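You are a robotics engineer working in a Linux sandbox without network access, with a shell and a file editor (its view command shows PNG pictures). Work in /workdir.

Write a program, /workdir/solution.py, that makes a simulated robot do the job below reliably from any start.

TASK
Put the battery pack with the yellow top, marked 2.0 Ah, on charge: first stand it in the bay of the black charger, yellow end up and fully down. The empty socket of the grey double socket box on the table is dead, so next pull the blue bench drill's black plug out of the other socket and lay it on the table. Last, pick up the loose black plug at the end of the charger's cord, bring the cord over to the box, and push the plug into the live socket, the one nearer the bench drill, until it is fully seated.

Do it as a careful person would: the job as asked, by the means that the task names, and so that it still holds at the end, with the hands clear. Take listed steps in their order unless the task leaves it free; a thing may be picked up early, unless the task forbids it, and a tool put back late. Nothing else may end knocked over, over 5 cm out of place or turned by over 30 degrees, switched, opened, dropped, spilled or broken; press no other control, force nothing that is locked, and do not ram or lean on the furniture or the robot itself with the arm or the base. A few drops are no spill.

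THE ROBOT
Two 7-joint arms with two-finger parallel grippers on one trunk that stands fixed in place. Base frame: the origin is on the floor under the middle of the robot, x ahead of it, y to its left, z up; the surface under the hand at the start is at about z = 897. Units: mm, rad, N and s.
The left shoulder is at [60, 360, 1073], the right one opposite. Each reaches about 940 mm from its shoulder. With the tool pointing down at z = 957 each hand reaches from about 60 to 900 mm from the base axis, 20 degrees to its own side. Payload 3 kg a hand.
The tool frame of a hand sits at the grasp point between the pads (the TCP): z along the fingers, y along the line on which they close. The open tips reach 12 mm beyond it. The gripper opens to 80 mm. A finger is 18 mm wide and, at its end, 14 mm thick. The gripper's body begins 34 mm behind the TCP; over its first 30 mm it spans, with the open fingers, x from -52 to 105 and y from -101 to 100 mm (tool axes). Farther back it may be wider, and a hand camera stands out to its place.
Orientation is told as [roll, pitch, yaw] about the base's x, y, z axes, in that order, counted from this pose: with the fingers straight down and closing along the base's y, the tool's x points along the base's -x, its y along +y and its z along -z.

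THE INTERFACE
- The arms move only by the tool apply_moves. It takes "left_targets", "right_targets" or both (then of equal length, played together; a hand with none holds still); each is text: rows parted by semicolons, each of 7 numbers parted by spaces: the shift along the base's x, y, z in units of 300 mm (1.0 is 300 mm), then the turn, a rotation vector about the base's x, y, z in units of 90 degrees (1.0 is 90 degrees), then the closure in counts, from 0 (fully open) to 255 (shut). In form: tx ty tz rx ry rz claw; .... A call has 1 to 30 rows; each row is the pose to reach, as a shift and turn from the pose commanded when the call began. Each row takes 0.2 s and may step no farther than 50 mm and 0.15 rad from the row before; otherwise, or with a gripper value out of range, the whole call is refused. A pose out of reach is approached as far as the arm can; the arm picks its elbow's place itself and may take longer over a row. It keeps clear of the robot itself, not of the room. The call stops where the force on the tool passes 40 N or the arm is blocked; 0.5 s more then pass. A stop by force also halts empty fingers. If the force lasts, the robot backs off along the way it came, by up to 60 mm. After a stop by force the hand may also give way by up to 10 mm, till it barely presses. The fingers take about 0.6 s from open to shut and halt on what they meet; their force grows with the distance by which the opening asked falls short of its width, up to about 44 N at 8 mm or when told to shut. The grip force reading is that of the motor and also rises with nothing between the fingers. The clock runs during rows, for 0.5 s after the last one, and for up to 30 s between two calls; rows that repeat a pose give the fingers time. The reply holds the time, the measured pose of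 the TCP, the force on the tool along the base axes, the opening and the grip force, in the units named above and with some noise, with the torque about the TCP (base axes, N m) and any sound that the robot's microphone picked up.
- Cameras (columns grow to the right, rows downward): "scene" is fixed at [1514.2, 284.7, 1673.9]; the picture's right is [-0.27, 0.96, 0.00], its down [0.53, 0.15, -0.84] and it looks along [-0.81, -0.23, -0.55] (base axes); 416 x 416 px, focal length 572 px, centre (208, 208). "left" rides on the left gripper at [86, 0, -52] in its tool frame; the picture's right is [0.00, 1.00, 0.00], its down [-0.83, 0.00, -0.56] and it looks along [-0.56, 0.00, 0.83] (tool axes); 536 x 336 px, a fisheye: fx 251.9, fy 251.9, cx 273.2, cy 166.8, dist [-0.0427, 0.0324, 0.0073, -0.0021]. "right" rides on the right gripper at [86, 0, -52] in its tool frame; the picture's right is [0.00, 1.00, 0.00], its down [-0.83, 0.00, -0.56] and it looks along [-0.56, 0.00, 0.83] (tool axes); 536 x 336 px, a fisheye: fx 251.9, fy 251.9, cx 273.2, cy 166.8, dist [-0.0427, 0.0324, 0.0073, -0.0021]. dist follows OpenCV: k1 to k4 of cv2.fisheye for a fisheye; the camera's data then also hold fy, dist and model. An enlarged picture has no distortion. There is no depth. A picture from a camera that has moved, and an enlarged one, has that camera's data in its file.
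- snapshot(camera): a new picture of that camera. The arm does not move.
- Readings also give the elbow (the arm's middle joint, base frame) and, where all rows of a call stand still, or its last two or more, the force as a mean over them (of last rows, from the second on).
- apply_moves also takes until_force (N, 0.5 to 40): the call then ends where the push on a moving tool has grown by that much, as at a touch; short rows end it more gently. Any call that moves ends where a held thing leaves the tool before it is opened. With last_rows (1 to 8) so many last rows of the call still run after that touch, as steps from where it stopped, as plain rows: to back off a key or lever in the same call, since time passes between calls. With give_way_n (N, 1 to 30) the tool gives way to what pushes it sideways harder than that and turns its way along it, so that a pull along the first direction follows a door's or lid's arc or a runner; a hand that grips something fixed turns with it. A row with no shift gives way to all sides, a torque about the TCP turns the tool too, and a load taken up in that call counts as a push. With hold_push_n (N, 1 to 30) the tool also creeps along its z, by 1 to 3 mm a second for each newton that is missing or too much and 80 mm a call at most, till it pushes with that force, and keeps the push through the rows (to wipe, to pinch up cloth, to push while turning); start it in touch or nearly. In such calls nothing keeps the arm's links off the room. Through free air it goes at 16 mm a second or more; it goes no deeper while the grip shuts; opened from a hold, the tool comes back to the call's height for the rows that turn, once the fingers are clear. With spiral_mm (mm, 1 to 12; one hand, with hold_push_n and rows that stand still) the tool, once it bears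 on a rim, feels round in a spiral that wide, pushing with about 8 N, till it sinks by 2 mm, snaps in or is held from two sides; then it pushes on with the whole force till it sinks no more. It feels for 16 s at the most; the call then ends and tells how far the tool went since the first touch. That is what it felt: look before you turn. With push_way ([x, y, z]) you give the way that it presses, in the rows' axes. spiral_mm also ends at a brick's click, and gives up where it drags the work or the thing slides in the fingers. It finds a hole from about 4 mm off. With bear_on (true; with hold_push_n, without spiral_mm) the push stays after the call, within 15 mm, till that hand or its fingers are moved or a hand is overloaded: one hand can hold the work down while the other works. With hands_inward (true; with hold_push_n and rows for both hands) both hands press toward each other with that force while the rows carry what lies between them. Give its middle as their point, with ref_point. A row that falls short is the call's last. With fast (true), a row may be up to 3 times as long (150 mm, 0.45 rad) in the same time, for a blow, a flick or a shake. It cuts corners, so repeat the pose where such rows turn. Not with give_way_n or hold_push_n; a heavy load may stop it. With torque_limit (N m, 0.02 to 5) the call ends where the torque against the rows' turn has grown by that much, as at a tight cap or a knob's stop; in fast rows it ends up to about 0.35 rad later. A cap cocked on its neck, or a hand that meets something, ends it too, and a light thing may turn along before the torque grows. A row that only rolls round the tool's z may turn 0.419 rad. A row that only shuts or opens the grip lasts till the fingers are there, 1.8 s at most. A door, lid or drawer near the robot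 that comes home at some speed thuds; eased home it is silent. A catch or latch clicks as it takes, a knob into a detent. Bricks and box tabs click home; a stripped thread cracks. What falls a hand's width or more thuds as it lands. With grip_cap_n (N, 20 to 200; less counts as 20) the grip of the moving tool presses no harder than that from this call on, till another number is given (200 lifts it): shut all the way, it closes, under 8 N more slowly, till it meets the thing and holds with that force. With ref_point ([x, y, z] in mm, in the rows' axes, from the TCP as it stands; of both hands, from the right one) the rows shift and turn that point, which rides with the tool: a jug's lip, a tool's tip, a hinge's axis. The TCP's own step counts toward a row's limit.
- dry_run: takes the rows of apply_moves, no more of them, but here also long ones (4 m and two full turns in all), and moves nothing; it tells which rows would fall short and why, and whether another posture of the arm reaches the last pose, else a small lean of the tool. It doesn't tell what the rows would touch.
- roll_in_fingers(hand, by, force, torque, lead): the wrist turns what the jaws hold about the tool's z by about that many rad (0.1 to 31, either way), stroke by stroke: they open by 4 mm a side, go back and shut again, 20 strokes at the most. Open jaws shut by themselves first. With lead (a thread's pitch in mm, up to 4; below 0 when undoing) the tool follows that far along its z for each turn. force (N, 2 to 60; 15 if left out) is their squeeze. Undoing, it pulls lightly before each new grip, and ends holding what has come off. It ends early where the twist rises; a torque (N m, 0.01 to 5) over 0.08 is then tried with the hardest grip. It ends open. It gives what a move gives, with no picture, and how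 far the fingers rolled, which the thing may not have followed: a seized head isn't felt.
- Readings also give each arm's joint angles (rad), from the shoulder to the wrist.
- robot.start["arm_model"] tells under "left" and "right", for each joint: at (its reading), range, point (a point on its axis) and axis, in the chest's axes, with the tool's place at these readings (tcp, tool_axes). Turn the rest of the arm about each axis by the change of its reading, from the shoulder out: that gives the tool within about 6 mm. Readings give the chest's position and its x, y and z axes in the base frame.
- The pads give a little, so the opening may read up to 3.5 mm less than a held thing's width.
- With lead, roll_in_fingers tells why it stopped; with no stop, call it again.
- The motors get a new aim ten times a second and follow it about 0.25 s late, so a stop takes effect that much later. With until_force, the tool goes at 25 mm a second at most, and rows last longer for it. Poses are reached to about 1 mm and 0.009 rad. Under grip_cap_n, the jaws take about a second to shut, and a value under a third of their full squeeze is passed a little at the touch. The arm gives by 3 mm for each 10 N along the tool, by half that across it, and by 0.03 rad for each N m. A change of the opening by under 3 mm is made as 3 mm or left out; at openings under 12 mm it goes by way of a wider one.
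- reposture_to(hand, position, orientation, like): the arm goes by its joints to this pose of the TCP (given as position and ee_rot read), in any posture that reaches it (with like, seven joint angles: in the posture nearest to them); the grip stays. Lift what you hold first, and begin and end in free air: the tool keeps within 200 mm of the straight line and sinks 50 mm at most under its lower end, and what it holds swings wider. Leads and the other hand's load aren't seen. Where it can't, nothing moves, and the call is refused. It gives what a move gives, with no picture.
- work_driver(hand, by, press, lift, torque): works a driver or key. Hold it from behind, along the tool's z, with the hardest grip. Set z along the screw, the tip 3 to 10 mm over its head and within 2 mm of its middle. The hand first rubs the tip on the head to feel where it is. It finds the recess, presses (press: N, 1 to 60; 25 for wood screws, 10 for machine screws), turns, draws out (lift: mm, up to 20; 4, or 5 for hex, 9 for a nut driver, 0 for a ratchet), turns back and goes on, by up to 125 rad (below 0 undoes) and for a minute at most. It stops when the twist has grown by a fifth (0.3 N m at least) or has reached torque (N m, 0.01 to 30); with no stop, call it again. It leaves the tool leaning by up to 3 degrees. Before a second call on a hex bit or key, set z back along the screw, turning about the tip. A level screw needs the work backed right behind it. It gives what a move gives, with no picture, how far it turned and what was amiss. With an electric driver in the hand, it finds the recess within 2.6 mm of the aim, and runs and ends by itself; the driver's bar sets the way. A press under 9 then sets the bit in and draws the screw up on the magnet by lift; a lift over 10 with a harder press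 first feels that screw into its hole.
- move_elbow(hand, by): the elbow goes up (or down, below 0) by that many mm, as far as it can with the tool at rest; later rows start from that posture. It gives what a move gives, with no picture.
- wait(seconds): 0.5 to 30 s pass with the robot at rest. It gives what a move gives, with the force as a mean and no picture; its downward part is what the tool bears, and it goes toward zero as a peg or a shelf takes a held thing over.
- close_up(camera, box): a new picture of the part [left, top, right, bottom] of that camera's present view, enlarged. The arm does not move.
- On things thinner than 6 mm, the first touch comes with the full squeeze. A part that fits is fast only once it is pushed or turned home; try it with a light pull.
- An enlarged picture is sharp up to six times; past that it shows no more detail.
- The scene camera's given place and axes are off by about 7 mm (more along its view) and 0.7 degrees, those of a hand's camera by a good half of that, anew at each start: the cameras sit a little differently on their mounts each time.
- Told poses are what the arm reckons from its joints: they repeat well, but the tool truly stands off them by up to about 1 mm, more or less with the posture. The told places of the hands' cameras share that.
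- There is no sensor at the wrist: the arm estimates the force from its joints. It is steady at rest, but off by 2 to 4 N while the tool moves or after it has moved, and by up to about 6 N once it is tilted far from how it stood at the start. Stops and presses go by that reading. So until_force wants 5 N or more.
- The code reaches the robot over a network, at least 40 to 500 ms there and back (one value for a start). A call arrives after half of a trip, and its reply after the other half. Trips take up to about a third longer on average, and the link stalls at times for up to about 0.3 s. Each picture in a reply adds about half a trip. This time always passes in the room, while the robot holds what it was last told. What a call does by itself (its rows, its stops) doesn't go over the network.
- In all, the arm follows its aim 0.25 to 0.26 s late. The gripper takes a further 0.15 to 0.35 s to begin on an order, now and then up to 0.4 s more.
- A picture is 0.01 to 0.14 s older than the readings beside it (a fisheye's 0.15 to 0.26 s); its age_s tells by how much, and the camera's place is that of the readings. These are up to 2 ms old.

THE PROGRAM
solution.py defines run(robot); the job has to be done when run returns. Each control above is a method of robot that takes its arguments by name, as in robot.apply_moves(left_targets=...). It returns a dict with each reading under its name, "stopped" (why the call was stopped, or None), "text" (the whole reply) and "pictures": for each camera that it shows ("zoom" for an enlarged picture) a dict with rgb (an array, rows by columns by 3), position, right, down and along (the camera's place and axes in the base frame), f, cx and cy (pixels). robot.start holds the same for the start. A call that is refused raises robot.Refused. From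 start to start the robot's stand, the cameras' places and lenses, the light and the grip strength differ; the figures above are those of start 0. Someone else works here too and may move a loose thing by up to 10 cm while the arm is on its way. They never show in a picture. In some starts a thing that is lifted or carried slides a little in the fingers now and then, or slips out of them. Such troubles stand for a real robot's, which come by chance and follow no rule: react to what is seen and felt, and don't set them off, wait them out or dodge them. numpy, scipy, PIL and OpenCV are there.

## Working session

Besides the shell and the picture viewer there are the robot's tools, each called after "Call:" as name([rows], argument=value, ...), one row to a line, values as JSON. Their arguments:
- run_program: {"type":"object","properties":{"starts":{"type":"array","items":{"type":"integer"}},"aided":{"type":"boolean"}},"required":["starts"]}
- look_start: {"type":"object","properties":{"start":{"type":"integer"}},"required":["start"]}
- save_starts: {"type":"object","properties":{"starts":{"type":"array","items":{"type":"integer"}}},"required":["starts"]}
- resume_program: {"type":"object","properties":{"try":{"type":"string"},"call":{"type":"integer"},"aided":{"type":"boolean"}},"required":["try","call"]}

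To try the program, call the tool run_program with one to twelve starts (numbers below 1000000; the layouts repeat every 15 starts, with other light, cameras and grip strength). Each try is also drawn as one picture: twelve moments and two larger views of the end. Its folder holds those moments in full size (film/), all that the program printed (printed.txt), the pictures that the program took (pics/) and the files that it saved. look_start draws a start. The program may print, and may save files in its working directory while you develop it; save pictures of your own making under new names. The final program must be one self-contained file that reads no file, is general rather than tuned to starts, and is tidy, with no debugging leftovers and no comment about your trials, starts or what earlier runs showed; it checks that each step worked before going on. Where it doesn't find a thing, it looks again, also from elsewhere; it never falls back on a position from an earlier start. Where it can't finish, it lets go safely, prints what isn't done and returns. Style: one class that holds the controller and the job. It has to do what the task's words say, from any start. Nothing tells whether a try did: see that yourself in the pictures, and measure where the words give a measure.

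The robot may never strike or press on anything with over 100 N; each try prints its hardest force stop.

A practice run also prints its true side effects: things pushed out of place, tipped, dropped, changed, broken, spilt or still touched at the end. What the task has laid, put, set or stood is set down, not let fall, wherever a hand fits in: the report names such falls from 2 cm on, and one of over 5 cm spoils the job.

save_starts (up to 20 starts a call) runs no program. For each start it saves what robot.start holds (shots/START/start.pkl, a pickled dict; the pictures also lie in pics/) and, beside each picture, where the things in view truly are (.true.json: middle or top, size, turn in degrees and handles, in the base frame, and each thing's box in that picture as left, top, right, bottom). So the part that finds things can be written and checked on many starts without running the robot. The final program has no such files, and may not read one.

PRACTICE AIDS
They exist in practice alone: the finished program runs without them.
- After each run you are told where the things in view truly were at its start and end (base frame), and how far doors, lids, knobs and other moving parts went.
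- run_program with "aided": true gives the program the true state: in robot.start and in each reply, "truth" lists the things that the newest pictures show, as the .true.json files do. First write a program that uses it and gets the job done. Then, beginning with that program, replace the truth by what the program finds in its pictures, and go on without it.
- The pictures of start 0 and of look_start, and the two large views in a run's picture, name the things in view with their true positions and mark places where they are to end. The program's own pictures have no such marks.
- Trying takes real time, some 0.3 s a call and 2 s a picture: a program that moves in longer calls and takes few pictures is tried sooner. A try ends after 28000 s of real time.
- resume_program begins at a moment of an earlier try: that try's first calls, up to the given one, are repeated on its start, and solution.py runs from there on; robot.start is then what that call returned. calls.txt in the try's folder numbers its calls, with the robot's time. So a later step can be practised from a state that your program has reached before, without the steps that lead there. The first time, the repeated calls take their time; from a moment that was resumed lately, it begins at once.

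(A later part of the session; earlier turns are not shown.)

```bash
cd /workdir && sed -n 680,1020p main.py
```

```text
            scores = sum(self.likeness(*layer, trials) for layer in layers).reshape(-1, 10)
            order = np.argsort(-scores.max(1))[:max(40, len(seeds) >> turn // 4)]
            poses = trials[10 * order + scores[order].argmax(1)]
        distinct = [] if thing.pose is None else [thing.pose]
        for pose in poses:
            if all(self.gap(thing, pose, seen) > 6 for seen in distinct):
                distinct.append(pose)
        results = [self.fit(thing, views, pose, slack) for pose in distinct[:12]]
        return max(results, key=lambda result: result[1])

    def likeness(self, view, image, colour, points, poses):
        """For each pose, how well a part's outline holds its colour and runs along edges."""
        angles = np.arange(32) * np.pi / 16
        ways = np.c_[np.cos(angles), np.sin(angles)].astype(np.float32)
        pixels = self.project(view, self.place(poses, points)).astype(np.float32) - 0.5
        farthest = (ways[::2] @ pixels.transpose(0, 2, 1)).argmax(2)
        rim = np.repeat(np.take_along_axis(pixels, farthest[..., None], 1), 2, axis=1)
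        rim = (rim + np.roll(rim, -1, axis=1)) / 2
        band = ways * np.float32(2 * self.scale(view, poses[0, :3, 3]))
        core, within, without = (
            cv2.remap(image, probes, None, cv2.INTER_LINEAR, borderMode=cv2.BORDER_REPLICATE)
            for probes in ((rim + pixels.mean(1, keepdims=True)) / 2, rim - band, rim + band))
        edge = np.tanh(4 * self.edge_strength(without - within, colour == 'yellow'))
        score = 3 * edge + 0.5 * (core[..., 2] + within[..., 2] - without[..., 2])
        return score.mean(1) * np.ptp(points, axis=0).min() ** 0.5

    @staticmethod
    def edge_strength(rise, yellow):
        """How much a rise in brightness and warmth, going outward, looks like a part's edge."""
        brighter, warmer = rise[..., 0], rise[..., 1]
        return np.where(yellow, 0.5 * np.abs(brighter) + 0.7 * np.maximum(-warmer, 0),
                        np.maximum(brighter, 0) + 0.7 * np.maximum(warmer, 0))

    def fit(self, thing, views, start, slack):
        """Draws the thing's outline onto the edges in the views; gives its pose and support."""
        x, support = np.zeros(6), 0
        for reach in np.geomspace(max(5, thing.radius / 10), 1.2, 8):
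            pose = start @ self.nudge(x)
            shifted = start @ self.nudge(x + 1e-4 * np.eye(6))
            slopes, gaps, strengths, limits = [], [], [], []
            for view in views:
                points, normals, yellow = self.outline(thing, view, pose)
                if len(points) < 10:
                    continue
                scale = self.scale(view, pose[:3, 3])
                pixels = self.project(view, self.place(pose, points))
                span = max(5, reach * scale)
                gap, strength = self.find_edges(view, pixels, normals, yellow, span)
                moved = self.project(view, self.place(shifted, points)) - pixels
                slopes.append((moved * normals).sum(2).T / 1e-4 / scale)
                gaps.append(gap / scale)
                strengths.append(strength)
                limits.append(np.full(len(gap), 0.3 + 0.004 * view.focal / scale))
            if len(gaps) < len(views):
                return pose, 0
            slope, gap, strength, limit = map(np.concatenate, (slopes, gaps, strengths, limits))
            step = np.zeros(6)
            for _ in range(5):
                weight = strength / (1 + (4 * (gap - slope @ step) / reach) ** 2)
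                step = np.linalg.solve(slope.T * weight @ slope + np.diag(slack ** -2.0),
                                       slope.T @ (weight * gap) - x / slack ** 2)
            x += step
            support = np.mean(strength * (np.abs(gap - slope @ step) < limit))
        return start @ self.nudge(x), support

    def outline(self, thing, view, pose):
        """Points along the thing's visible outline, their normals, and which of them are yellow."""
        placed = [self.place(pose, points) for _, points in thing.parts]
        hulls = [self.hull(view, points) for points in placed]
        depths = [norm(points.mean(0) - view.pose[:3, 3]) for points in placed]
        found = []
        for k, ((colour, points), (corners, index)) in enumerate(zip(thing.parts, hulls)):
            sides = np.roll(corners, -1, 0) - corners
            lengths = norm(sides, axis=1) + 1e-9
            ends = np.cumsum(lengths)
            stations = np.arange(1, min(ends[-1], 5000), 9.0)
            j = np.searchsorted(ends, stations)
            share = (1 - (ends[j] - stations) / lengths[j])[:, None]
            pixels = corners[j] + share * sides[j]
            shown = (pixels > 4).all(1) & (pixels < np.array(view.rgb.shape[1::-1]) - 4).all(1)
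            covers = [hulls[m][0] for m, (other, _) in enumerate(thing.parts)
                      if m != k and (other == colour or depths[m] < depths[k])]
            for cover in covers + view.hidden:
                shown &= ~self.inside(cover, pixels, 4)
            on_part = points[index[j]] * (1 - share) + points[np.roll(index, -1)[j]] * share
            normals = sides[j, ::-1] * (1, -1) / lengths[j, None]
            found.append((on_part[shown], normals[shown], np.full(shown.sum(), colour == 'yellow')))
        return map(np.concatenate, zip(*found))

    def find_edges(self, view, pixels, normals, yellow, reach):
        """How far along each normal the thing's edge lies, in pixels, and how plain it is."""
        step = max(1, reach / 16)
        offsets = np.arange(-20, 21) * step
        lines = pixels[:, None] + normals[:, None] * offsets[:, None] - 0.5
        tangents = (normals[:, ::-1] * (1, -1))[:, None]
        profile = sum(cv2.remap(view.colour, (lines + shift * tangents).astype(np.float32), None,
                                cv2.INTER_LINEAR, borderMode=cv2.BORDER_REPLICATE)
                      for shift in (-3, 0, 3)) / 3
        profile[..., 0] /= 2 * np.sqrt(profile[..., 0].mean(1, keepdims=True)) + 0.05
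        blur = max(1, 2 / step)
        rise = 3.5 * blur * ndimage.gaussian_filter1d(profile, blur, 1, order=1)
        edge = self.edge_strength(rise, yellow[:, None])
        before, middle, after = edge[:, :-2], edge[:, 1:-1], edge[:, 2:]
        peaks = middle * (middle >= before) * (middle > after)
        best = np.arange(len(edge)), (peaks * np.exp(-(offsets[1:-1] / reach) ** 2)).argmax(1)
        bend = np.minimum(before[best] - 2 * middle[best] + after[best], -1e-6)
        between = np.clip((before[best] - after[best]) / (2 * bend), -0.5, 0.5)
        return offsets[1:-1][best[1]] + step * between, np.clip(peaks[best] / 0.15, 0, 1)

    # ------------------------------------------------------------------ moving

    def tool(self, hand):
        return self.pose(self.readings[hand + '_position'], self.readings[hand + '_ee_rot'])

    def path(self, hand, start, goal, step, turn=0.12):
        """Poses from start to goal; the wrist goes the way round that its range allows."""
        ends = [Rotation.from_matrix(pose[:3, :3]).as_euler('xyz') for pose in (start, goal)]
        for angles in ends:
            low = -SIDE[hand] * 1.3 - np.pi
            angles[2] = (angles[2] - low) % (2 * np.pi) + low
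        shift, swing = goal[:3, 3] - start[:3, 3], ends[1] - ends[0]
        count = int(np.ceil(max(norm(shift) / step, np.abs(swing).sum() / turn, 1)))
        return [self.pose(start[:3, 3] + share * shift, ends[0] + share * swing)
                for share in np.arange(1, count + 1) / count]

    def rows(self, hand, poses):
        rows = []
        for pose in poses:
            turn = Rotation.from_matrix(pose[:3, :3] @ self.tool(hand)[:3, :3].T).as_rotvec()
            numbers = (*(pose[:3, 3] - self.aim[hand]) / 300, *turn / (np.pi / 2))
            rows.append(' '.join(f'{number:.5f}' for number in numbers) + f' {self.claw[hand]}')
        return {hand + '_targets': ';'.join(rows)}

    def send(self, hand, poses, **options):
        """Plays the poses and keeps track of the commanded position. False if it was stopped."""
        self.readings = self.robot.apply_moves(**self.rows(hand, poses), **options)
        reached = self.tool(hand)[:3, 3]
        miss = poses[-1][:3, 3] - reached
        free = self.readings['stopped'] is None
        self.aim[hand] = reached + 0.65 * miss if free and norm(miss) < 3 else reached
        return free

    def commanded(self, hand):
        pose = self.tool(hand)
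        pose[:3, 3] = self.aim[hand]
        return pose

    def move(self, hand, goal, step=35, **options):
        """Goes straight to the goal. False if it was stopped on the way."""
        while True:
            poses = self.path(hand, self.commanded(hand), goal, step)
            if len(poses) <= 24:
                return self.send(hand, poses + [goal] * 3, **options)
            before = self.tool(hand)
            if not self.send(hand, poses[:20], **options):
                return False
            if np.abs(self.tool(hand) - before).max() < 0.5:
                return False

    def push_down(self, hand, depth):
        """Pushes firmly and straight down, then lets the push off again."""
        goal = self.raised(self.tool(hand), -depth)
        if self.move(hand, goal, 2.5, until_force=34):
            self.aim[hand] = goal[:3, 3]
            self.move(hand, self.tool(hand), 10)

    def travel(self, hand, goal):
        """Brings the empty hand to the goal over everything that stands on the table."""
        safe = self.table + SAFE[hand]
        here = self.commanded(hand)
        if here[2, 3] < safe - 5:
            self.move(hand, self.raised(here, safe - here[2, 3]), 20)
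        if goal[2, 3] < safe - 5:
            self.move(hand, self.raised(goal, safe - goal[2, 3]))
            self.move(hand, goal, 8, until_force=15)
        else:
            self.move(hand, goal)
        if goal[2, 3] > self.table + 260:
            self.restore_posture(hand, goal)

    def restore_posture(self, hand, goal):
        """Brings an arm that is stuck, or whose joints have strayed, to its first posture."""
        first, now = (state[hand + '_joint angles'] for state in (self.robot.start, self.readings))
        strayed = abs(now[2] - first[2]) > 0.7 or abs(now[4] - first[4]) > 1.2
        if strayed or norm(self.tool(hand)[:3, 3] - goal[:3, 3]) > 10:
            angles = Rotation.from_matrix(goal[:3, :3]).as_euler('xyz')
            with suppress(self.robot.Refused):
                self.readings = self.robot.reposture_to(hand=hand, position=goal[:3, 3].tolist(),
                                                        orientation=angles.tolist(), like=first)
                self.aim[hand] = self.tool(hand)[:3, 3]

    def in_reach(self, hand, *goals, spare=5):
        """Whether the arm reaches the goals in turn, with so much of its length to spare."""
        poses = [self.commanded(hand)]
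        for goal in goals:
            farther = self.pose(spare * self.outward(hand, goal[:3, 3])) @ goal
            poses += self.path(hand, poses[-1], farther, 150, 0.8)
        return 'fall short' not in self.robot.dry_run(**self.rows(hand, poses[1:]))['text']

    def take_stand(self, hand, point, stand, scale=1):
        """Puts the camera at a stand round the point, drawn toward the shoulder if out of reach."""
        bearing, back, height, yaw, pitch = stand
        outward = self.outward(hand, point)
        heading = np.arctan2(outward[1], outward[0])
        around = self.pose(point, (0, 0, heading + bearing))
        for nearer in range(0, 200, 25):
            eye = (around @ (-back * scale, 0, height * scale, 1))[:3] - nearer * outward
            tool = self.pose(eye, (0, pitch, heading + yaw)) @ self.pose(-self.camera[hand][:3, 3])
            tool[2, 3] = max(tool[2, 3], self.table + SAFE[hand] - 4)
            if self.in_reach(hand, tool, spare=20):
                break
        self.travel(hand, tool)

    def grip(self, hand, opening):
        claw = int(round(255 * (1 - opening / 80)))
        if claw != self.claw[hand]:
            self.claw[hand] = claw
            self.send(hand, [self.commanded(hand)] * 3)

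    def park(self, hand):
        self.travel(hand, self.pose((450, SIDE[hand] * 360, self.table + 300)))

    # ------------------------------------------------------------------ geometry

    @staticmethod
    def thing(name, hand, parts, **traits):
        """A thing's convex parts and traits.

        blob: inner and outer radius of its patch in a top view, and the height at which to look;
        trust: the least support at which a fit counts; foot: from its origin down to the table;
        grip_at: the height of the grasp over its origin; opening: of the fingers as they approach;
        widths: what they grip, by the quarter turns of the hand about the thing's z;
        rests: ways to leave it on the table, as a tilt about y after a spin about z.
        """
        points = np.concatenate([part for _, part in parts])
        return SimpleNamespace(name=name, hand=hand, parts=parts, points=points, pose=None,
                               held=None, radius=norm(points, axis=1).max(), **traits)

    @staticmethod
    def block(size, centre, rounding):
        """Points on the corners of a rounded block."""
        octant = np.array([(i, j, 3 - i - j) for i in range(4) for j in range(4 - i)], float)
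        octant /= norm(octant, axis=1, keepdims=True)
        signs = np.array([(x, y, z) for x in (-1, 1) for y in (-1, 1) for z in (-1, 1)])
        corner = np.array(size) / 2 - rounding + rounding * octant
        return (signs[:, None] * corner).reshape(-1, 3) + centre

    @staticmethod
    def sleeve(start, end, height, radius):
        """Points on the rims of a cylinder along x."""
        return np.array([(x, radius * np.cos(angle), height + radius * np.sin(angle))
                         for x in (start, end) for angle in np.arange(16) * np.pi / 8])

    @staticmethod
    def pose(position=(0, 0, 0), angles=(0, 0, 0)):
        pose = np.eye(4)
        pose[:3, :3] = Rotation.from_euler('xyz', angles).as_matrix()
        pose[:3, 3] = position
        return pose

    @staticmethod
    def nudge(steps):
        """Poses from shifts and rotation vectors, six numbers each."""
        poses = np.tile(np.eye(4), (*steps.shape[:-1], 1, 1))
        rotations = Rotation.from_rotvec(steps[..., 3:].reshape(-1, 3)).as_matrix()
        poses[..., :3, :3] = rotations.reshape(*steps.shape[:-1], 3, 3)
        poses[..., :3, 3] = steps[..., :3]
        return poses

    @staticmethod
    def told_pose(picture):
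        pose = np.eye(4)
        axes = np.array([picture['right'], picture['down'], picture['along']]).T
        pose[:3, :3] = Rotation.from_matrix(axes).as_matrix()
        pose[:3, 3] = picture['position']
        return pose

    @staticmethod
    def outward(hand, point):
        """The level direction from the hand's shoulder to the point."""
        way = np.array([point[0] - 60, point[1] - SIDE[hand] * 360, 0])
        return way / norm(way)

    @staticmethod
    def raised(pose, height):
        pose = pose.copy()
        pose[2, 3] += height
        return pose

    @staticmethod
    def place(pose, points):
        return points @ np.swapaxes(pose[..., :3, :3], -1, -2) + pose[..., None, :3, 3]

    @staticmethod
    def grid(centre, half, cell):
        steps = np.arange(-half, half + cell / 2, cell)
        x, y = np.meshgrid(steps, steps, indexing='ij')
        return np.dstack([x, y, 0 * x]) + centre

    @staticmethod
    def project(view, points):
        local = (points - view.pose[:3, 3]) @ view.pose[:3, :3]
        if view.dist is None:
            return view.focal * local[..., :2] / np.maximum(local[..., 2:], 1) + view.centre
        spread = norm(local[..., :2], axis=-1, keepdims=True) + 1e-9
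        angle = np.arctan2(spread, local[..., 2:])
        bent = angle * (1 + sum(k * angle ** (2 * n + 2) for n, k in enumerate(view.dist)))
        return view.focal * local[..., :2] * bent / spread + view.centre

    @staticmethod
    def scale(view, point):
        """Pixels per mm at the point."""
        return view.focal / max((point - view.pose[:3, 3]) @ view.pose[:3, 2], 20)

    def sample(self, view, image, points):
        pixels = (self.project(view, points) - 0.5).astype(np.float32)
        return cv2.remap(image, pixels, None, cv2.INTER_LINEAR, borderMode=cv2.BORDER_REPLICATE)

    def hull(self, view, points):
        pixels = self.project(view, points)
        index = cv2.convexHull(pixels.astype(np.float32), returnPoints=False)[:, 0]
        return pixels[index], index

    @staticmethod
    def inside(corners, pixels, margin=0):
        normals = (np.roll(corners, -1, 0) - corners)[:, ::-1] * (1, -1)
        normals /= norm(normals, axis=1, keepdims=True) + 1e-9
        return (pixels @ normals.T - (corners * normals).sum(1) < margin).all(-1)

    @staticmethod
    def disc_sum(cells, radius):
        """The mean of a top view's map over a disc round each cell, times the radius squared."""
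        disc = cv2.getStructuringElement(cv2.MORPH_ELLIPSE, (radius // 2 * 2 + 1,) * 2)
        return cv2.filter2D(cells.astype(np.float32), -1, radius ** 2 / disc.sum() * disc)


def run(robot):
    ChargingJob(robot).run()
```

```bash
cd /workdir && cp main.py solution.py && python -m pyflakes solution.py 2>&1 | head; python -c "import solution; print('ok')"; grep -n "open(\|pickle\|truth" solution.py; md5sum main.py solution.py
```

```text
python3.13: No module named pyflakes
ok
a7a4a89069f6facd83e80879818e5a8c  main.py
a7a4a89069f6facd83e80879818e5a8c  solution.py
```

Call:
run_program(starts=[2001,2002,2003,2004,2005,2006,2007,2008,2009,2010,2011,2012], aided=false)

```text
start 2001: the program ran to its end; ended at 277 s after 214 calls; force stops 0; side effects: none; picture: runs/021_start2001/film.png
truly, at the start (base frame, mm): battery pack middle [510.0, 270.0, 943.0], turned 90.0 degrees; charger bay top [680.0, 170.0, 918.0], turned 90.0 degrees; drill plug middle [800.0, -140.0, 955.0], turned -90.0 degrees; charger plug middle [533.0, -69.0, 919.0], turned 91.0 degrees; socket middle [800.0, -140.0, 940.0], turned 90.0 degrees; drill cord middle [770.0, -245.0, 966.0]; wooden mallet middle [690.0, -430.0, 927.0], turned 180.0 degrees; battery charger middle [697.0, 170.0, 922.0], turned 90.0 degrees; charger cord middle [536.0, 12.0, 905.0]; wood oil beaker middle [950.0, 290.0, 967.0], turned 99.0 degrees
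truly, at the end (base frame, mm): battery pack middle [682.0, 170.0, 963.0], turned 90.0 degrees; charger bay top [680.0, 170.0, 918.0], turned 90.0 degrees; drill plug middle [695.0, -199.0, 918.0], turned -85.0 degrees; charger plug middle [800.0, -140.0, 955.0], turned -90.0 degrees; socket middle [800.0, -140.0, 940.0], turned 90.0 degrees; wooden mallet middle [690.0, -430.0, 927.0], turned 180.0 degrees; drill cord middle [720.0, -287.0, 969.0]; safety goggles middle [550.0, 650.0, 934.0], turned 90.0 degrees; battery charger middle [697.0, 170.0, 922.0], turned 90.0 degrees
Done: the battery pack is on charge.

start 2002: the program ran to its end; ended at 659 s after 428 calls; force stops 0; side effects: none; picture: runs/021_start2002/film.png
truly, at the start (base frame, mm): battery pack middle [460.0, 270.0, 943.0], turned 90.0 degrees; charger bay top [630.0, 170.0, 918.0], turned 90.0 degrees; drill plug middle [750.0, -140.0, 955.0], turned -90.0 degrees; charger plug middle [483.0, -69.0, 919.0], turned 91.0 degrees; socket middle [750.0, -140.0, 940.0], turned 90.0 degrees; drill cord middle [720.0, -245.0, 966.0]; battery charger middle [647.0, 170.0, 922.0], turned 90.0 degrees; wooden mallet middle [640.0, -430.0, 927.0], turned 180.0 degrees; charger cord middle [486.0, 12.0, 905.0]; wood oil beaker middle [900.0, 290.0, 967.0], turned 99.0 degrees; brush pot middle [890.0, 430.0, 952.0], turned 114.0 degrees; safety goggles middle [500.0, 650.0, 934.0], turned 90.0 degrees
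truly, at the end (base frame, mm): battery pack middle [631.0, 170.0, 963.0], turned 90.0 degrees; charger bay top [630.0, 170.0, 918.0], turned 90.0 degrees; drill plug middle [645.0, -200.0, 918.0], turned -84.0 degrees; charger plug middle [750.0, -140.0, 955.0], turned -90.0 degrees; socket middle [750.0, -140.0, 940.0], turned 90.0 degrees; wooden mallet middle [640.0, -430.0, 927.0], turned 180.0 degrees; drill cord middle [670.0, -288.0, 969.0]; battery charger middle [647.0, 170.0, 922.0], turned 90.0 degrees; safety goggles middle [500.0, 650.0, 934.0], turned 90.0 degrees
Done: the battery pack is on charge.

start 2003: the program ran to its end; ended at 417 s after 237 calls; force stops 0; side effects: none; picture: runs/021_start2003/film.png
truly, at the start (base frame, mm): battery pack middle [460.0, 320.0, 943.0], turned 90.0 degrees; charger bay top [630.0, 220.0, 918.0], turned 90.0 degrees; drill plug middle [750.0, -90.0, 955.0], turned -90.0 degrees; charger plug middle [483.0, -19.0, 919.0], turned 91.0 degrees; socket middle [750.0, -90.0, 940.0], turned 90.0 degrees; drill cord middle [720.0, -194.0, 966.0]; battery charger middle [647.0, 220.0, 922.0], turned 90.0 degrees; charger cord middle [486.0, 62.0, 905.0]; wooden mallet middle [640.0, -380.0, 927.0], turned -180.0 degrees; wood oil beaker middle [900.0, 340.0, 967.0], turned 99.0 degrees
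truly, at the end (base frame, mm): battery pack middle [632.0, 219.0, 963.0], turned 90.0 degrees; charger bay top [630.0, 220.0, 918.0], turned 90.0 degrees; drill plug middle [651.0, -148.0, 918.0], turned -87.0 degrees; charger plug middle [750.0, -90.0, 955.0], turned -90.0 degrees; socket middle [750.0, -90.0, 940.0], turned 90.0 degrees; wooden mallet middle [640.0, -380.0, 927.0], turned -180.0 degrees; drill cord middle [672.0, -232.0, 969.0]; battery charger middle [647.0, 220.0, 922.0], turned 90.0 degrees; charger cord middle [527.0, 56.0, 916.0]; safety goggles middle [500.0, 700.0, 934.0], turned 90.0 degrees
Done: the battery pack is on charge.

start 2004: the program ran to its end; ended at 370 s after 243 calls; force stops 0; side effects: none; picture: runs/021_start2004/film.png
truly, at the start (base frame, mm): battery pack middle [510.0, 270.0, 943.0], turned 90.0 degrees; charger bay top [680.0, 170.0, 918.0], turned 90.0 degrees; drill plug middle [800.0, -140.0, 955.0], turned -90.0 degrees; charger plug middle [533.0, -69.0, 919.0], turned 91.0 degrees; socket middle [800.0, -140.0, 940.0], turned 90.0 degrees; drill cord middle [770.0, -245.0, 966.0]; battery charger middle [697.0, 170.0, 922.0], turned 90.0 degrees; wooden mallet middle [690.0, -430.0, 927.0], turned 180.0 degrees; charger cord middle [536.0, 12.0, 905.0]
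truly, at the end (base frame, mm): battery pack middle [682.0, 169.0, 963.0], turned 90.0 degrees; charger bay top [680.0, 170.0, 918.0], turned 90.0 degrees; drill plug middle [691.0, -202.0, 918.0], turned -99.0 degrees; charger plug middle [800.0, -140.0, 955.0], turned -90.0 degrees; socket middle [800.0, -140.0, 940.0], turned 90.0 degrees; wooden mallet middle [690.0, -430.0, 927.0], turned 180.0 degrees; drill cord middle [710.0, -267.0, 971.0]; battery charger middle [697.0, 170.0, 922.0], turned 90.0 degrees; safety goggles middle [550.0, 650.0, 934.0], turned 90.0 degrees
Done: the battery pack is on charge.

start 2005: the program ran to its end; ended at 305 s after 227 calls; force stops 0; side effects: none; picture: runs/021_start2005/film.png
truly, at the start (base frame, mm): battery pack middle [460.0, 270.0, 943.0], turned 90.0 degrees; charger bay top [630.0, 170.0, 918.0], turned 90.0 degrees; drill plug middle [750.0, -140.0, 955.0], turned -90.0 degrees; charger plug middle [483.0, -69.0, 919.0], turned 91.0 degrees; socket middle [750.0, -140.0, 940.0], turned 90.0 degrees; drill cord middle [720.0, -245.0, 966.0]; battery charger middle [647.0, 170.0, 922.0], turned 90.0 degrees; charger cord middle [486.0, 12.0, 905.0]; wooden mallet middle [640.0, -430.0, 927.0], turned 180.0 degrees
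truly, at the end (base frame, mm): battery pack middle [631.0, 170.0, 963.0], turned 90.0 degrees; charger bay top [630.0, 170.0, 918.0], turned 90.0 degrees; drill plug middle [647.0, -199.0, 918.0], turned -85.0 degrees; charger plug middle [750.0, -140.0, 954.0], turned -90.0 degrees; socket middle [750.0, -140.0, 940.0], turned 90.0 degrees; wooden mallet middle [640.0, -430.0, 927.0], turned 180.0 degrees; drill cord middle [671.0, -287.0, 969.0]; battery charger middle [647.0, 170.0, 922.0], turned 90.0 degrees; safety goggles middle [500.0, 650.0, 934.0], turned 90.0 degrees
Done: the battery pack is on charge.

start 2006: the program ran to its end; ended at 281 s after 207 calls; force stops 0; side effects: none; picture: runs/021_start2006/film.png
truly, at the start (base frame, mm): battery pack middle [460.0, 320.0, 943.0], turned 90.0 degrees; charger bay top [630.0, 220.0, 918.0], turned 90.0 degrees; drill plug middle [750.0, -90.0, 955.0], turned -90.0 degrees; charger plug middle [483.0, -19.0, 919.0], turned 91.0 degrees; socket middle [750.0, -90.0, 940.0], turned 90.0 degrees; drill cord middle [720.0, -195.0, 966.0]; battery charger middle [647.0, 220.0, 922.0], turned 90.0 degrees; wooden mallet middle [640.0, -380.0, 927.0], turned 180.0 degrees; charger cord middle [486.0, 62.0, 905.0]; wood oil beaker middle [900.0, 340.0, 967.0], turned 99.0 degrees
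truly, at the end (base frame, mm): battery pack middle [631.0, 220.0, 963.0], turned 90.0 degrees; charger bay top [630.0, 220.0, 918.0], turned 90.0 degrees; drill plug middle [650.0, -148.0, 918.0], turned -87.0 degrees; charger plug middle [750.0, -90.0, 955.0], turned -90.0 degrees; socket middle [750.0, -90.0, 940.0], turned 90.0 degrees; wooden mallet middle [640.0, -380.0, 927.0], turned 180.0 degrees; drill cord middle [671.0, -233.0, 969.0]; battery charger middle [647.0, 220.0, 922.0], turned 90.0 degrees; charger cord middle [528.0, 55.0, 916.0]; safety goggles middle [500.0, 700.0, 934.0], turned 90.0 degrees
Done: the battery pack is on charge.

start 2007: the program ran to its end; ended at 292 s after 209 calls; force stops 0; side effects: none; picture: runs/021_start2007/film.png
truly, at the start (base frame, mm): battery pack middle [460.0, 270.0, 943.0], turned 90.0 degrees; charger bay top [630.0, 170.0, 918.0], turned 90.0 degrees; drill plug middle [750.0, -140.0, 955.0], turned -90.0 degrees; charger plug middle [483.0, -69.0, 919.0], turned 91.0 degrees; socket middle [750.0, -140.0, 940.0], turned 90.0 degrees; battery charger middle [647.0, 170.0, 922.0], turned 90.0 degrees; drill cord middle [720.0, -245.0, 966.0]; charger cord middle [486.0, 12.0, 905.0]; wood oil beaker middle [900.0, 290.0, 967.0], turned 99.0 degrees; wooden mallet middle [640.0, -430.0, 927.0], turned 180.0 degrees; brush pot middle [890.0, 430.0, 952.0], turned 114.0 degrees
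truly, at the end (base frame, mm): battery pack middle [634.0, 170.0, 963.0], turned 90.0 degrees; charger bay top [630.0, 170.0, 918.0], turned 90.0 degrees; drill plug middle [640.0, -205.0, 918.0], turned -88.0 degrees; charger plug middle [750.0, -140.0, 955.0], turned -90.0 degrees; socket middle [750.0, -140.0, 940.0], turned 90.0 degrees; wooden mallet middle [640.0, -430.0, 927.0], turned 180.0 degrees; drill cord middle [666.0, -285.0, 969.0]; battery charger middle [647.0, 170.0, 922.0], turned 90.0 degrees; safety goggles middle [500.0, 650.0, 934.0], turned 90.0 degrees
Done: the battery pack is on charge.

start 2008: the program ran to its end; ended at 438 s after 274 calls; force stops 0; side effects: none; picture: runs/021_start2008/film.png
truly, at the start (base frame, mm): battery pack middle [460.0, 320.0, 943.0], turned 90.0 degrees; charger bay top [630.0, 220.0, 918.0], turned 90.0 degrees; drill plug middle [750.0, -90.0, 955.0], turned -90.0 degrees; charger plug middle [483.0, -19.0, 919.0], turned 91.0 degrees; socket middle [750.0, -90.0, 940.0], turned 90.0 degrees; battery charger middle [647.0, 220.0, 922.0], turned 90.0 degrees; charger cord middle [486.0, 62.0, 905.0]; drill cord middle [720.0, -195.0, 966.0]; wooden mallet middle [640.0, -380.0, 927.0], turned 180.0 degrees; wood oil beaker middle [900.0, 340.0, 967.0], turned 99.0 degrees
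truly, at the end (base frame, mm): battery pack middle [630.0, 220.0, 963.0], turned 90.0 degrees; charger bay top [630.0, 220.0, 918.0], turned 90.0 degrees; drill plug middle [647.0, -148.0, 918.0], turned -82.0 degrees; charger plug middle [750.0, -90.0, 955.0], turned -90.0 degrees; socket middle [750.0, -90.0, 940.0], turned 90.0 degrees; wooden mallet middle [640.0, -380.0, 927.0], turned 180.0 degrees; drill cord middle [672.0, -239.0, 969.0]; battery charger middle [647.0, 220.0, 922.0], turned 90.0 degrees; charger cord middle [528.0, 53.0, 916.0]; safety goggles middle [500.0, 700.0, 934.0], turned 90.0 degrees
Done: the battery pack is on charge.

start 2009: the program ran to its end; ended at 331 s after 208 calls; force stops 0; side effects: none; picture: runs/021_start2009/film.png
truly, at the start (base frame, mm): battery pack middle [460.0, 320.0, 943.0], turned 90.0 degrees; charger bay top [630.0, 220.0, 918.0], turned 90.0 degrees; drill plug middle [750.0, -90.0, 955.0], turned -90.0 degrees; charger plug middle [483.0, -19.0, 919.0], turned 91.0 degrees; socket middle [750.0, -90.0, 940.0], turned 90.0 degrees; battery charger middle [647.0, 220.0, 922.0], turned 90.0 degrees; drill cord middle [720.0, -194.0, 966.0]; wooden mallet middle [640.0, -380.0, 927.0], turned -180.0 degrees; charger cord middle [486.0, 62.0, 905.0]; wood oil beaker middle [900.0, 340.0, 967.0], turned 99.0 degrees; brush pot middle [890.0, 480.0, 952.0], turned 114.0 degrees
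truly, at the end (base frame, mm): battery pack middle [630.0, 221.0, 963.0], turned 90.0 degrees; charger bay top [630.0, 220.0, 918.0], turned 90.0 degrees; drill plug middle [646.0, -148.0, 918.0], turned -85.0 degrees; charger plug middle [750.0, -90.0, 955.0], turned -90.0 degrees; socket middle [750.0, -90.0, 940.0], turned 90.0 degrees; wooden mallet middle [640.0, -380.0, 927.0], turned -180.0 degrees; drill cord middle [671.0, -236.0, 969.0]; battery charger middle [647.0, 220.0, 922.0], turned 90.0 degrees; charger cord middle [527.0, 55.0, 916.0]; safety goggles middle [500.0, 700.0, 934.0], turned 90.0 degrees
Done: the battery pack is on charge.

start 2010: the program ran to its end; ended at 334 s after 239 calls; force stops 0; side effects: none; picture: runs/021_start2010/film.png
truly, at the start (base frame, mm): battery pack middle [510.0, 270.0, 943.0], turned 90.0 degrees; charger bay top [680.0, 170.0, 918.0], turned 90.0 degrees; drill plug middle [800.0, -140.0, 955.0], turned -90.0 degrees; charger plug middle [533.0, -69.0, 919.0], turned 91.0 degrees; socket middle [800.0, -140.0, 940.0], turned 90.0 degrees; drill cord middle [770.0, -244.0, 966.0]; wooden mallet middle [690.0, -430.0, 927.0], turned -180.0 degrees; battery charger middle [697.0, 170.0, 922.0], turned 90.0 degrees
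truly, at the end (base frame, mm): battery pack middle [680.0, 170.0, 963.0], turned 90.0 degrees; charger bay top [680.0, 170.0, 918.0], turned 90.0 degrees; drill plug middle [696.0, -199.0, 918.0], turned -84.0 degrees; charger plug middle [800.0, -140.0, 955.0], turned -90.0 degrees; socket middle [800.0, -140.0, 940.0], turned 90.0 degrees; wooden mallet middle [690.0, -430.0, 927.0], turned -180.0 degrees; drill cord middle [721.0, -288.0, 969.0]; battery charger middle [697.0, 170.0, 922.0], turned 90.0 degrees; safety goggles middle [550.0, 650.0, 934.0], turned 90.0 degrees
Done: the battery pack is on charge.

start 2011: the program ran to its end; ended at 372 s after 258 calls; force stops 0; side effects: none; picture: runs/021_start2011/film.png
truly, at the start (base frame, mm): battery pack middle [460.0, 270.0, 943.0], turned 90.0 degrees; charger bay top [630.0, 170.0, 918.0], turned 90.0 degrees; drill plug middle [750.0, -140.0, 955.0], turned -90.0 degrees; charger plug middle [483.0, -69.0, 919.0], turned 91.0 degrees; socket middle [750.0, -140.0, 940.0], turned 90.0 degrees; drill cord middle [720.0, -244.0, 966.0]; wooden mallet middle [640.0, -430.0, 927.0], turned -180.0 degrees; battery charger middle [647.0, 170.0, 922.0], turned 90.0 degrees; charger cord middle [486.0, 12.0, 905.0]
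truly, at the end (base frame, mm): battery pack middle [633.0, 171.0, 963.0], turned 90.0 degrees; charger bay top [630.0, 170.0, 918.0], turned 90.0 degrees; drill plug middle [649.0, -197.0, 918.0], turned -85.0 degrees; charger plug middle [750.0, -140.0, 955.0], turned -90.0 degrees; socket middle [750.0, -140.0, 940.0], turned 90.0 degrees; wooden mallet middle [640.0, -430.0, 927.0], turned -180.0 degrees; drill cord middle [672.0, -286.0, 968.0]; battery charger middle [647.0, 170.0, 922.0], turned 90.0 degrees; safety goggles middle [500.0, 650.0, 934.0], turned 90.0 degrees
Done: the battery pack is on charge.

start 2012: the program ran to its end; ended at 326 s after 209 calls; force stops 0; side effects: none; picture: runs/021_start2012/film.png
truly, at the start (base frame, mm): battery pack middle [460.0, 320.0, 943.0], turned 90.0 degrees; charger bay top [630.0, 220.0, 918.0], turned 90.0 degrees; drill plug middle [750.0, -90.0, 955.0], turned -90.0 degrees; charger plug middle [483.0, -19.0, 919.0], turned 91.0 degrees; socket middle [750.0, -90.0, 940.0], turned 90.0 degrees; drill cord middle [720.0, -195.0, 966.0]; battery charger middle [647.0, 220.0, 922.0], turned 90.0 degrees; wooden mallet middle [640.0, -380.0, 927.0], turned 180.0 degrees; charger cord middle [486.0, 62.0, 905.0]; safety goggles middle [500.0, 700.0, 934.0], turned 90.0 degrees
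truly, at the end (base frame, mm): battery pack middle [631.0, 220.0, 963.0], turned 90.0 degrees; charger bay top [630.0, 220.0, 918.0], turned 90.0 degrees; drill plug middle [652.0, -148.0, 918.0], turned -87.0 degrees; charger plug middle [750.0, -90.0, 955.0], turned -90.0 degrees; socket middle [750.0, -90.0, 940.0], turned 90.0 degrees; wooden mallet middle [640.0, -380.0, 927.0], turned 180.0 degrees; drill cord middle [672.0, -233.0, 968.0]; battery charger middle [647.0, 220.0, 922.0], turned 90.0 degrees; charger cord middle [528.0, 55.0, 916.0]; safety goggles middle [500.0, 700.0, 934.0], turned 90.0 degrees
Done: the battery pack is on charge.
```

View /workdir/runs/021_start2002/film.png

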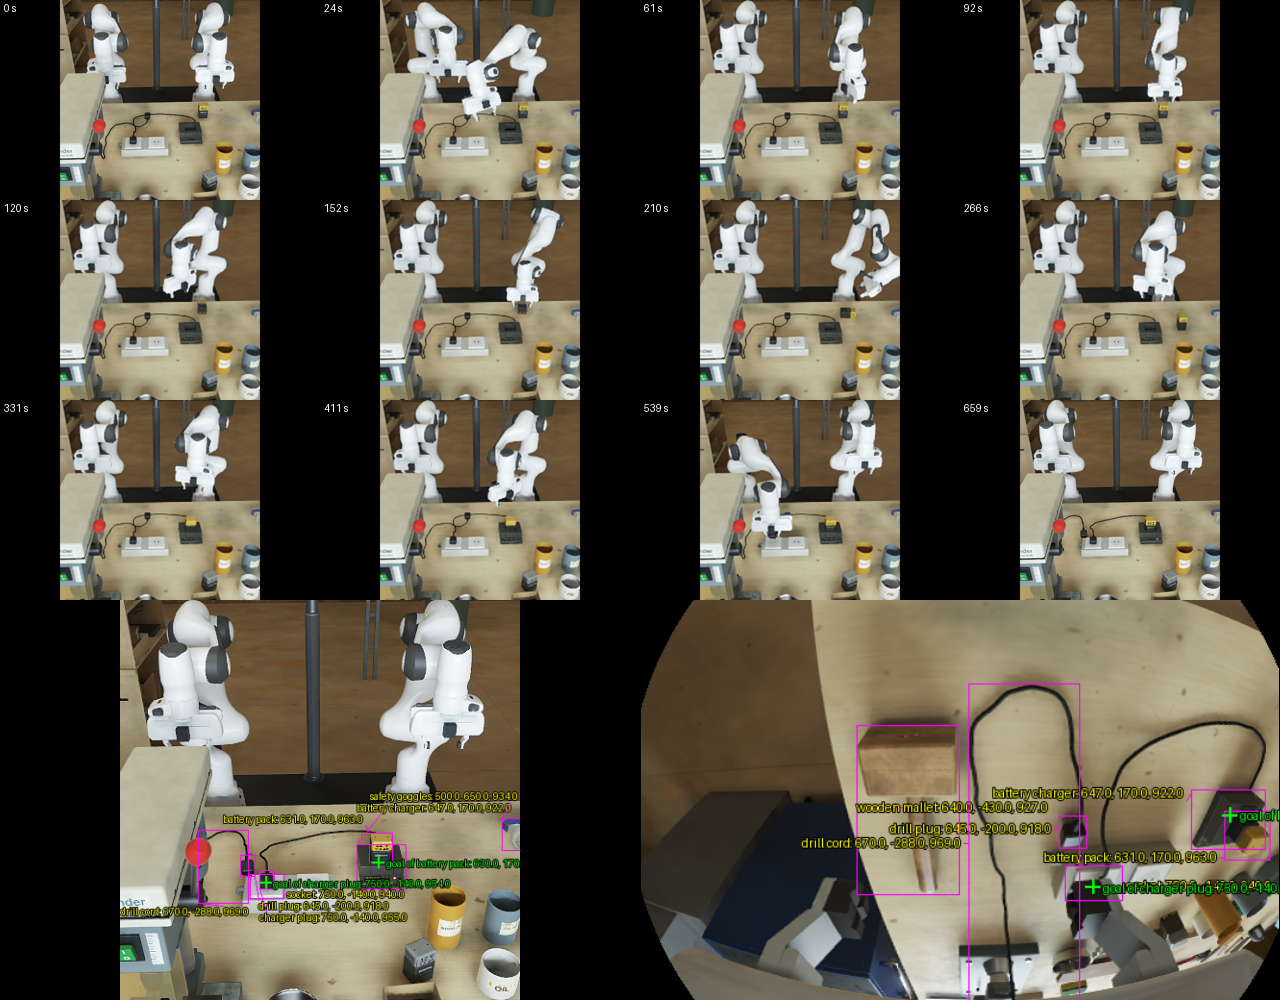

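```bash
cd /workdir && ls runs/021_start2002 runs/021_start2002/film | head -40; sed -n 60,80p runs/021_start2002/calls.txt | cut -c1-260; for d in runs/021_*; do echo "== $d $(wc -l < $d/calls.txt)"; grep -i -n "left the tool\|thud\|snap\|click" $d/calls.txt | cut -c1-200; done
```

```text
runs/021_start2002:
calls.txt
film
film.png
pics
printed.txt
solution.py

runs/021_start2002/film:
00_0s.png
01_24s.png
02_61s.png
03_92s.png
04_120s.png
05_152s.png
06_210s.png
07_266s.png
08_331s.png
09_411s.png
10_539s.png
11_659s.png
60 83.9 s close_up
61 85.9 s dry_run
62 88.5 s apply_moves
63 92.5 s apply_moves
64 92.7 s close_up
65 96.5 s apply_moves
66 96.7 s close_up
67 98.6 s apply_moves
68 101.5 s apply_moves
69 103.7 s apply_moves
70 105.8 s apply_moves
71 106.2 s dry_run
72 108.8 s apply_moves
73 109.1 s snapshot
74 109.6 s dry_run
75 112.6 s apply_moves
76 112.8 s close_up
77 113.2 s dry_run
78 116.2 s apply_moves
79 116.5 s close_up
80 116.9 s dry_run
== runs/021_start2001 214
3:3 4.2 s snapshot
41:41 48.6 s snapshot
52:52 61.4 s snapshot
82:82 104.4 s snapshot
94:94 117.0 s snapshot
106:106 133.0 s snapshot
119:119 146.6 s snapshot
151:151 190.1 s snapshot
166:166 209.0 s snapshot
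200:200 261.3 s snapshot
== runs/021_start2002 428
3:3 4.5 s snapshot
40:40 57.2 s snapshot
51:51 72.4 s snapshot
73:73 109.1 s snapshot
85:85 124.1 s snapshot
122:122 177.8 s snapshot
134:134 192.9 s snapshot
168:168 259.0 s snapshot
180:180 274.5 s snapshot
211:211 330.6 s snapshot
223:223 346.2 s snapshot
251:251 382.9 s snapshot
263:263 398.4 s snapshot
300:300 456.9 s snapshot
312:312 472.4 s snapshot
324:324 491.1 s snapshot
337:337 509.2 s snapshot
369:369 561.6 s snapshot
383:383 581.6 s snapshot
416:416 641.3 s snapshot
== runs/021_start2003 237
3:3 4.5 s snapshot
40:40 64.6 s snapshot
51:51 82.9 s snapshot
68:68 112.2 s snapshot
80:80 130.3 s snapshot
111:111 189.6 s snapshot
123:123 207.8 s snapshot
135:135 229.6 s snapshot
147:147 249.1 s snapshot
179:179 308.5 s snapshot
193:193 332.1 s snapshot
225:225 396.0 s snapshot
== runs/021_start2004 243
3:3 4.5 s snapshot
41:41 59.2 s snapshot
52:52 74.9 s snapshot
69:69 100.9 s snapshot
81:81 116.2 s snapshot
111:111 166.8 s snapshot
123:123 182.7 s snapshot
135:135 202.1 s snapshot
149:149 219.1 s snapshot
181:181 270.8 s snapshot
196:196 293.4 s snapshot
229:229 351.2 s snapshot
== runs/021_start2005 227
3:3 3.6 s snapshot
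40:40 47.9 s snapshot
51:51 60.7 s snapshot
81:81 104.3 s snapshot
93:93 117.1 s snapshot
105:105 133.3 s snapshot
117:117 146.8 s snapshot
149:149 191.5 s snapshot
163:163 208.5 s snapshot
195:195 260.7 s snapshot
215:215 289.4 s snapshot
== runs/021_start2006 207
3:3 3.5 s snapshot
40:40 47.9 s snapshot
51:51 61.0 s snapshot
81:81 105.2 s snapshot
93:93 118.4 s snapshot
105:105 134.9 s snapshot
117:117 149.2 s snapshot
149:149 195.0 s snapshot
163:163 212.6 s snapshot
195:195 264.9 s snapshot
== runs/021_start2007 209
3:3 4.2 s snapshot
41:41 49.9 s snapshot
52:52 63.6 s snapshot
82:82 109.2 s snapshot
94:94 122.7 s snapshot
106:106 139.7 s snapshot
118:118 154.0 s snapshot
150:150 200.9 s snapshot
164:164 219.1 s snapshot
197:197 275.7 s snapshot
== runs/021_start2008 274
3:3 4.5 s snapshot
40:40 57.9 s snapshot
51:51 73.8 s snapshot
74:74 112.7 s snapshot
86:86 128.7 s snapshot
103:103 155.3 s snapshot
115:115 171.1 s snapshot
146:146 227.4 s snapshot
158:158 243.8 s snapshot
170:170 263.5 s snapshot
182:182 280.6 s snapshot
214:214 335.3 s snapshot
228:228 356.4 s snapshot
262:262 419.6 s snapshot
== runs/021_start2009 208
3:3 4.1 s snapshot
40:40 57.4 s snapshot
51:51 73.0 s snapshot
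81:81 124.4 s snapshot
93:93 140.4 s snapshot
105:105 159.8 s snapshot
117:117 176.7 s snapshot
149:149 229.8 s snapshot
163:163 251.0 s snapshot
196:196 312.2 s snapshot
== runs/021_start2010 239
3:3 4.3 s snapshot
41:41 51.2 s snapshot
52:52 64.9 s snapshot
82:82 111.2 s snapshot
94:94 124.7 s snapshot
106:106 141.6 s snapshot
120:120 157.8 s snapshot
152:152 204.8 s snapshot
166:166 222.9 s snapshot
191:191 262.0 s snapshot
225:225 317.4 s snapshot
== runs/021_start2011 258
3:3 4.6 s snapshot
41:41 51.2 s snapshot
52:52 65.0 s snapshot
82:82 110.8 s snapshot
94:94 124.5 s snapshot
107:107 143.2 s snapshot
119:119 157.7 s snapshot
151:151 204.8 s snapshot
165:165 222.7 s snapshot
190:190 263.1 s snapshot
214:214 301.7 s snapshot
246:246 356.2 s snapshot
== runs/021_start2012 209
3:3 4.0 s snapshot
40:40 56.5 s snapshot
51:51 72.0 s snapshot
81:81 122.2 s snapshot
93:93 137.8 s snapshot
105:105 156.9 s snapshot
117:117 173.2 s snapshot
149:149 225.7 s snapshot
163:163 246.4 s snapshot
196:196 307.0 s snapshot
```

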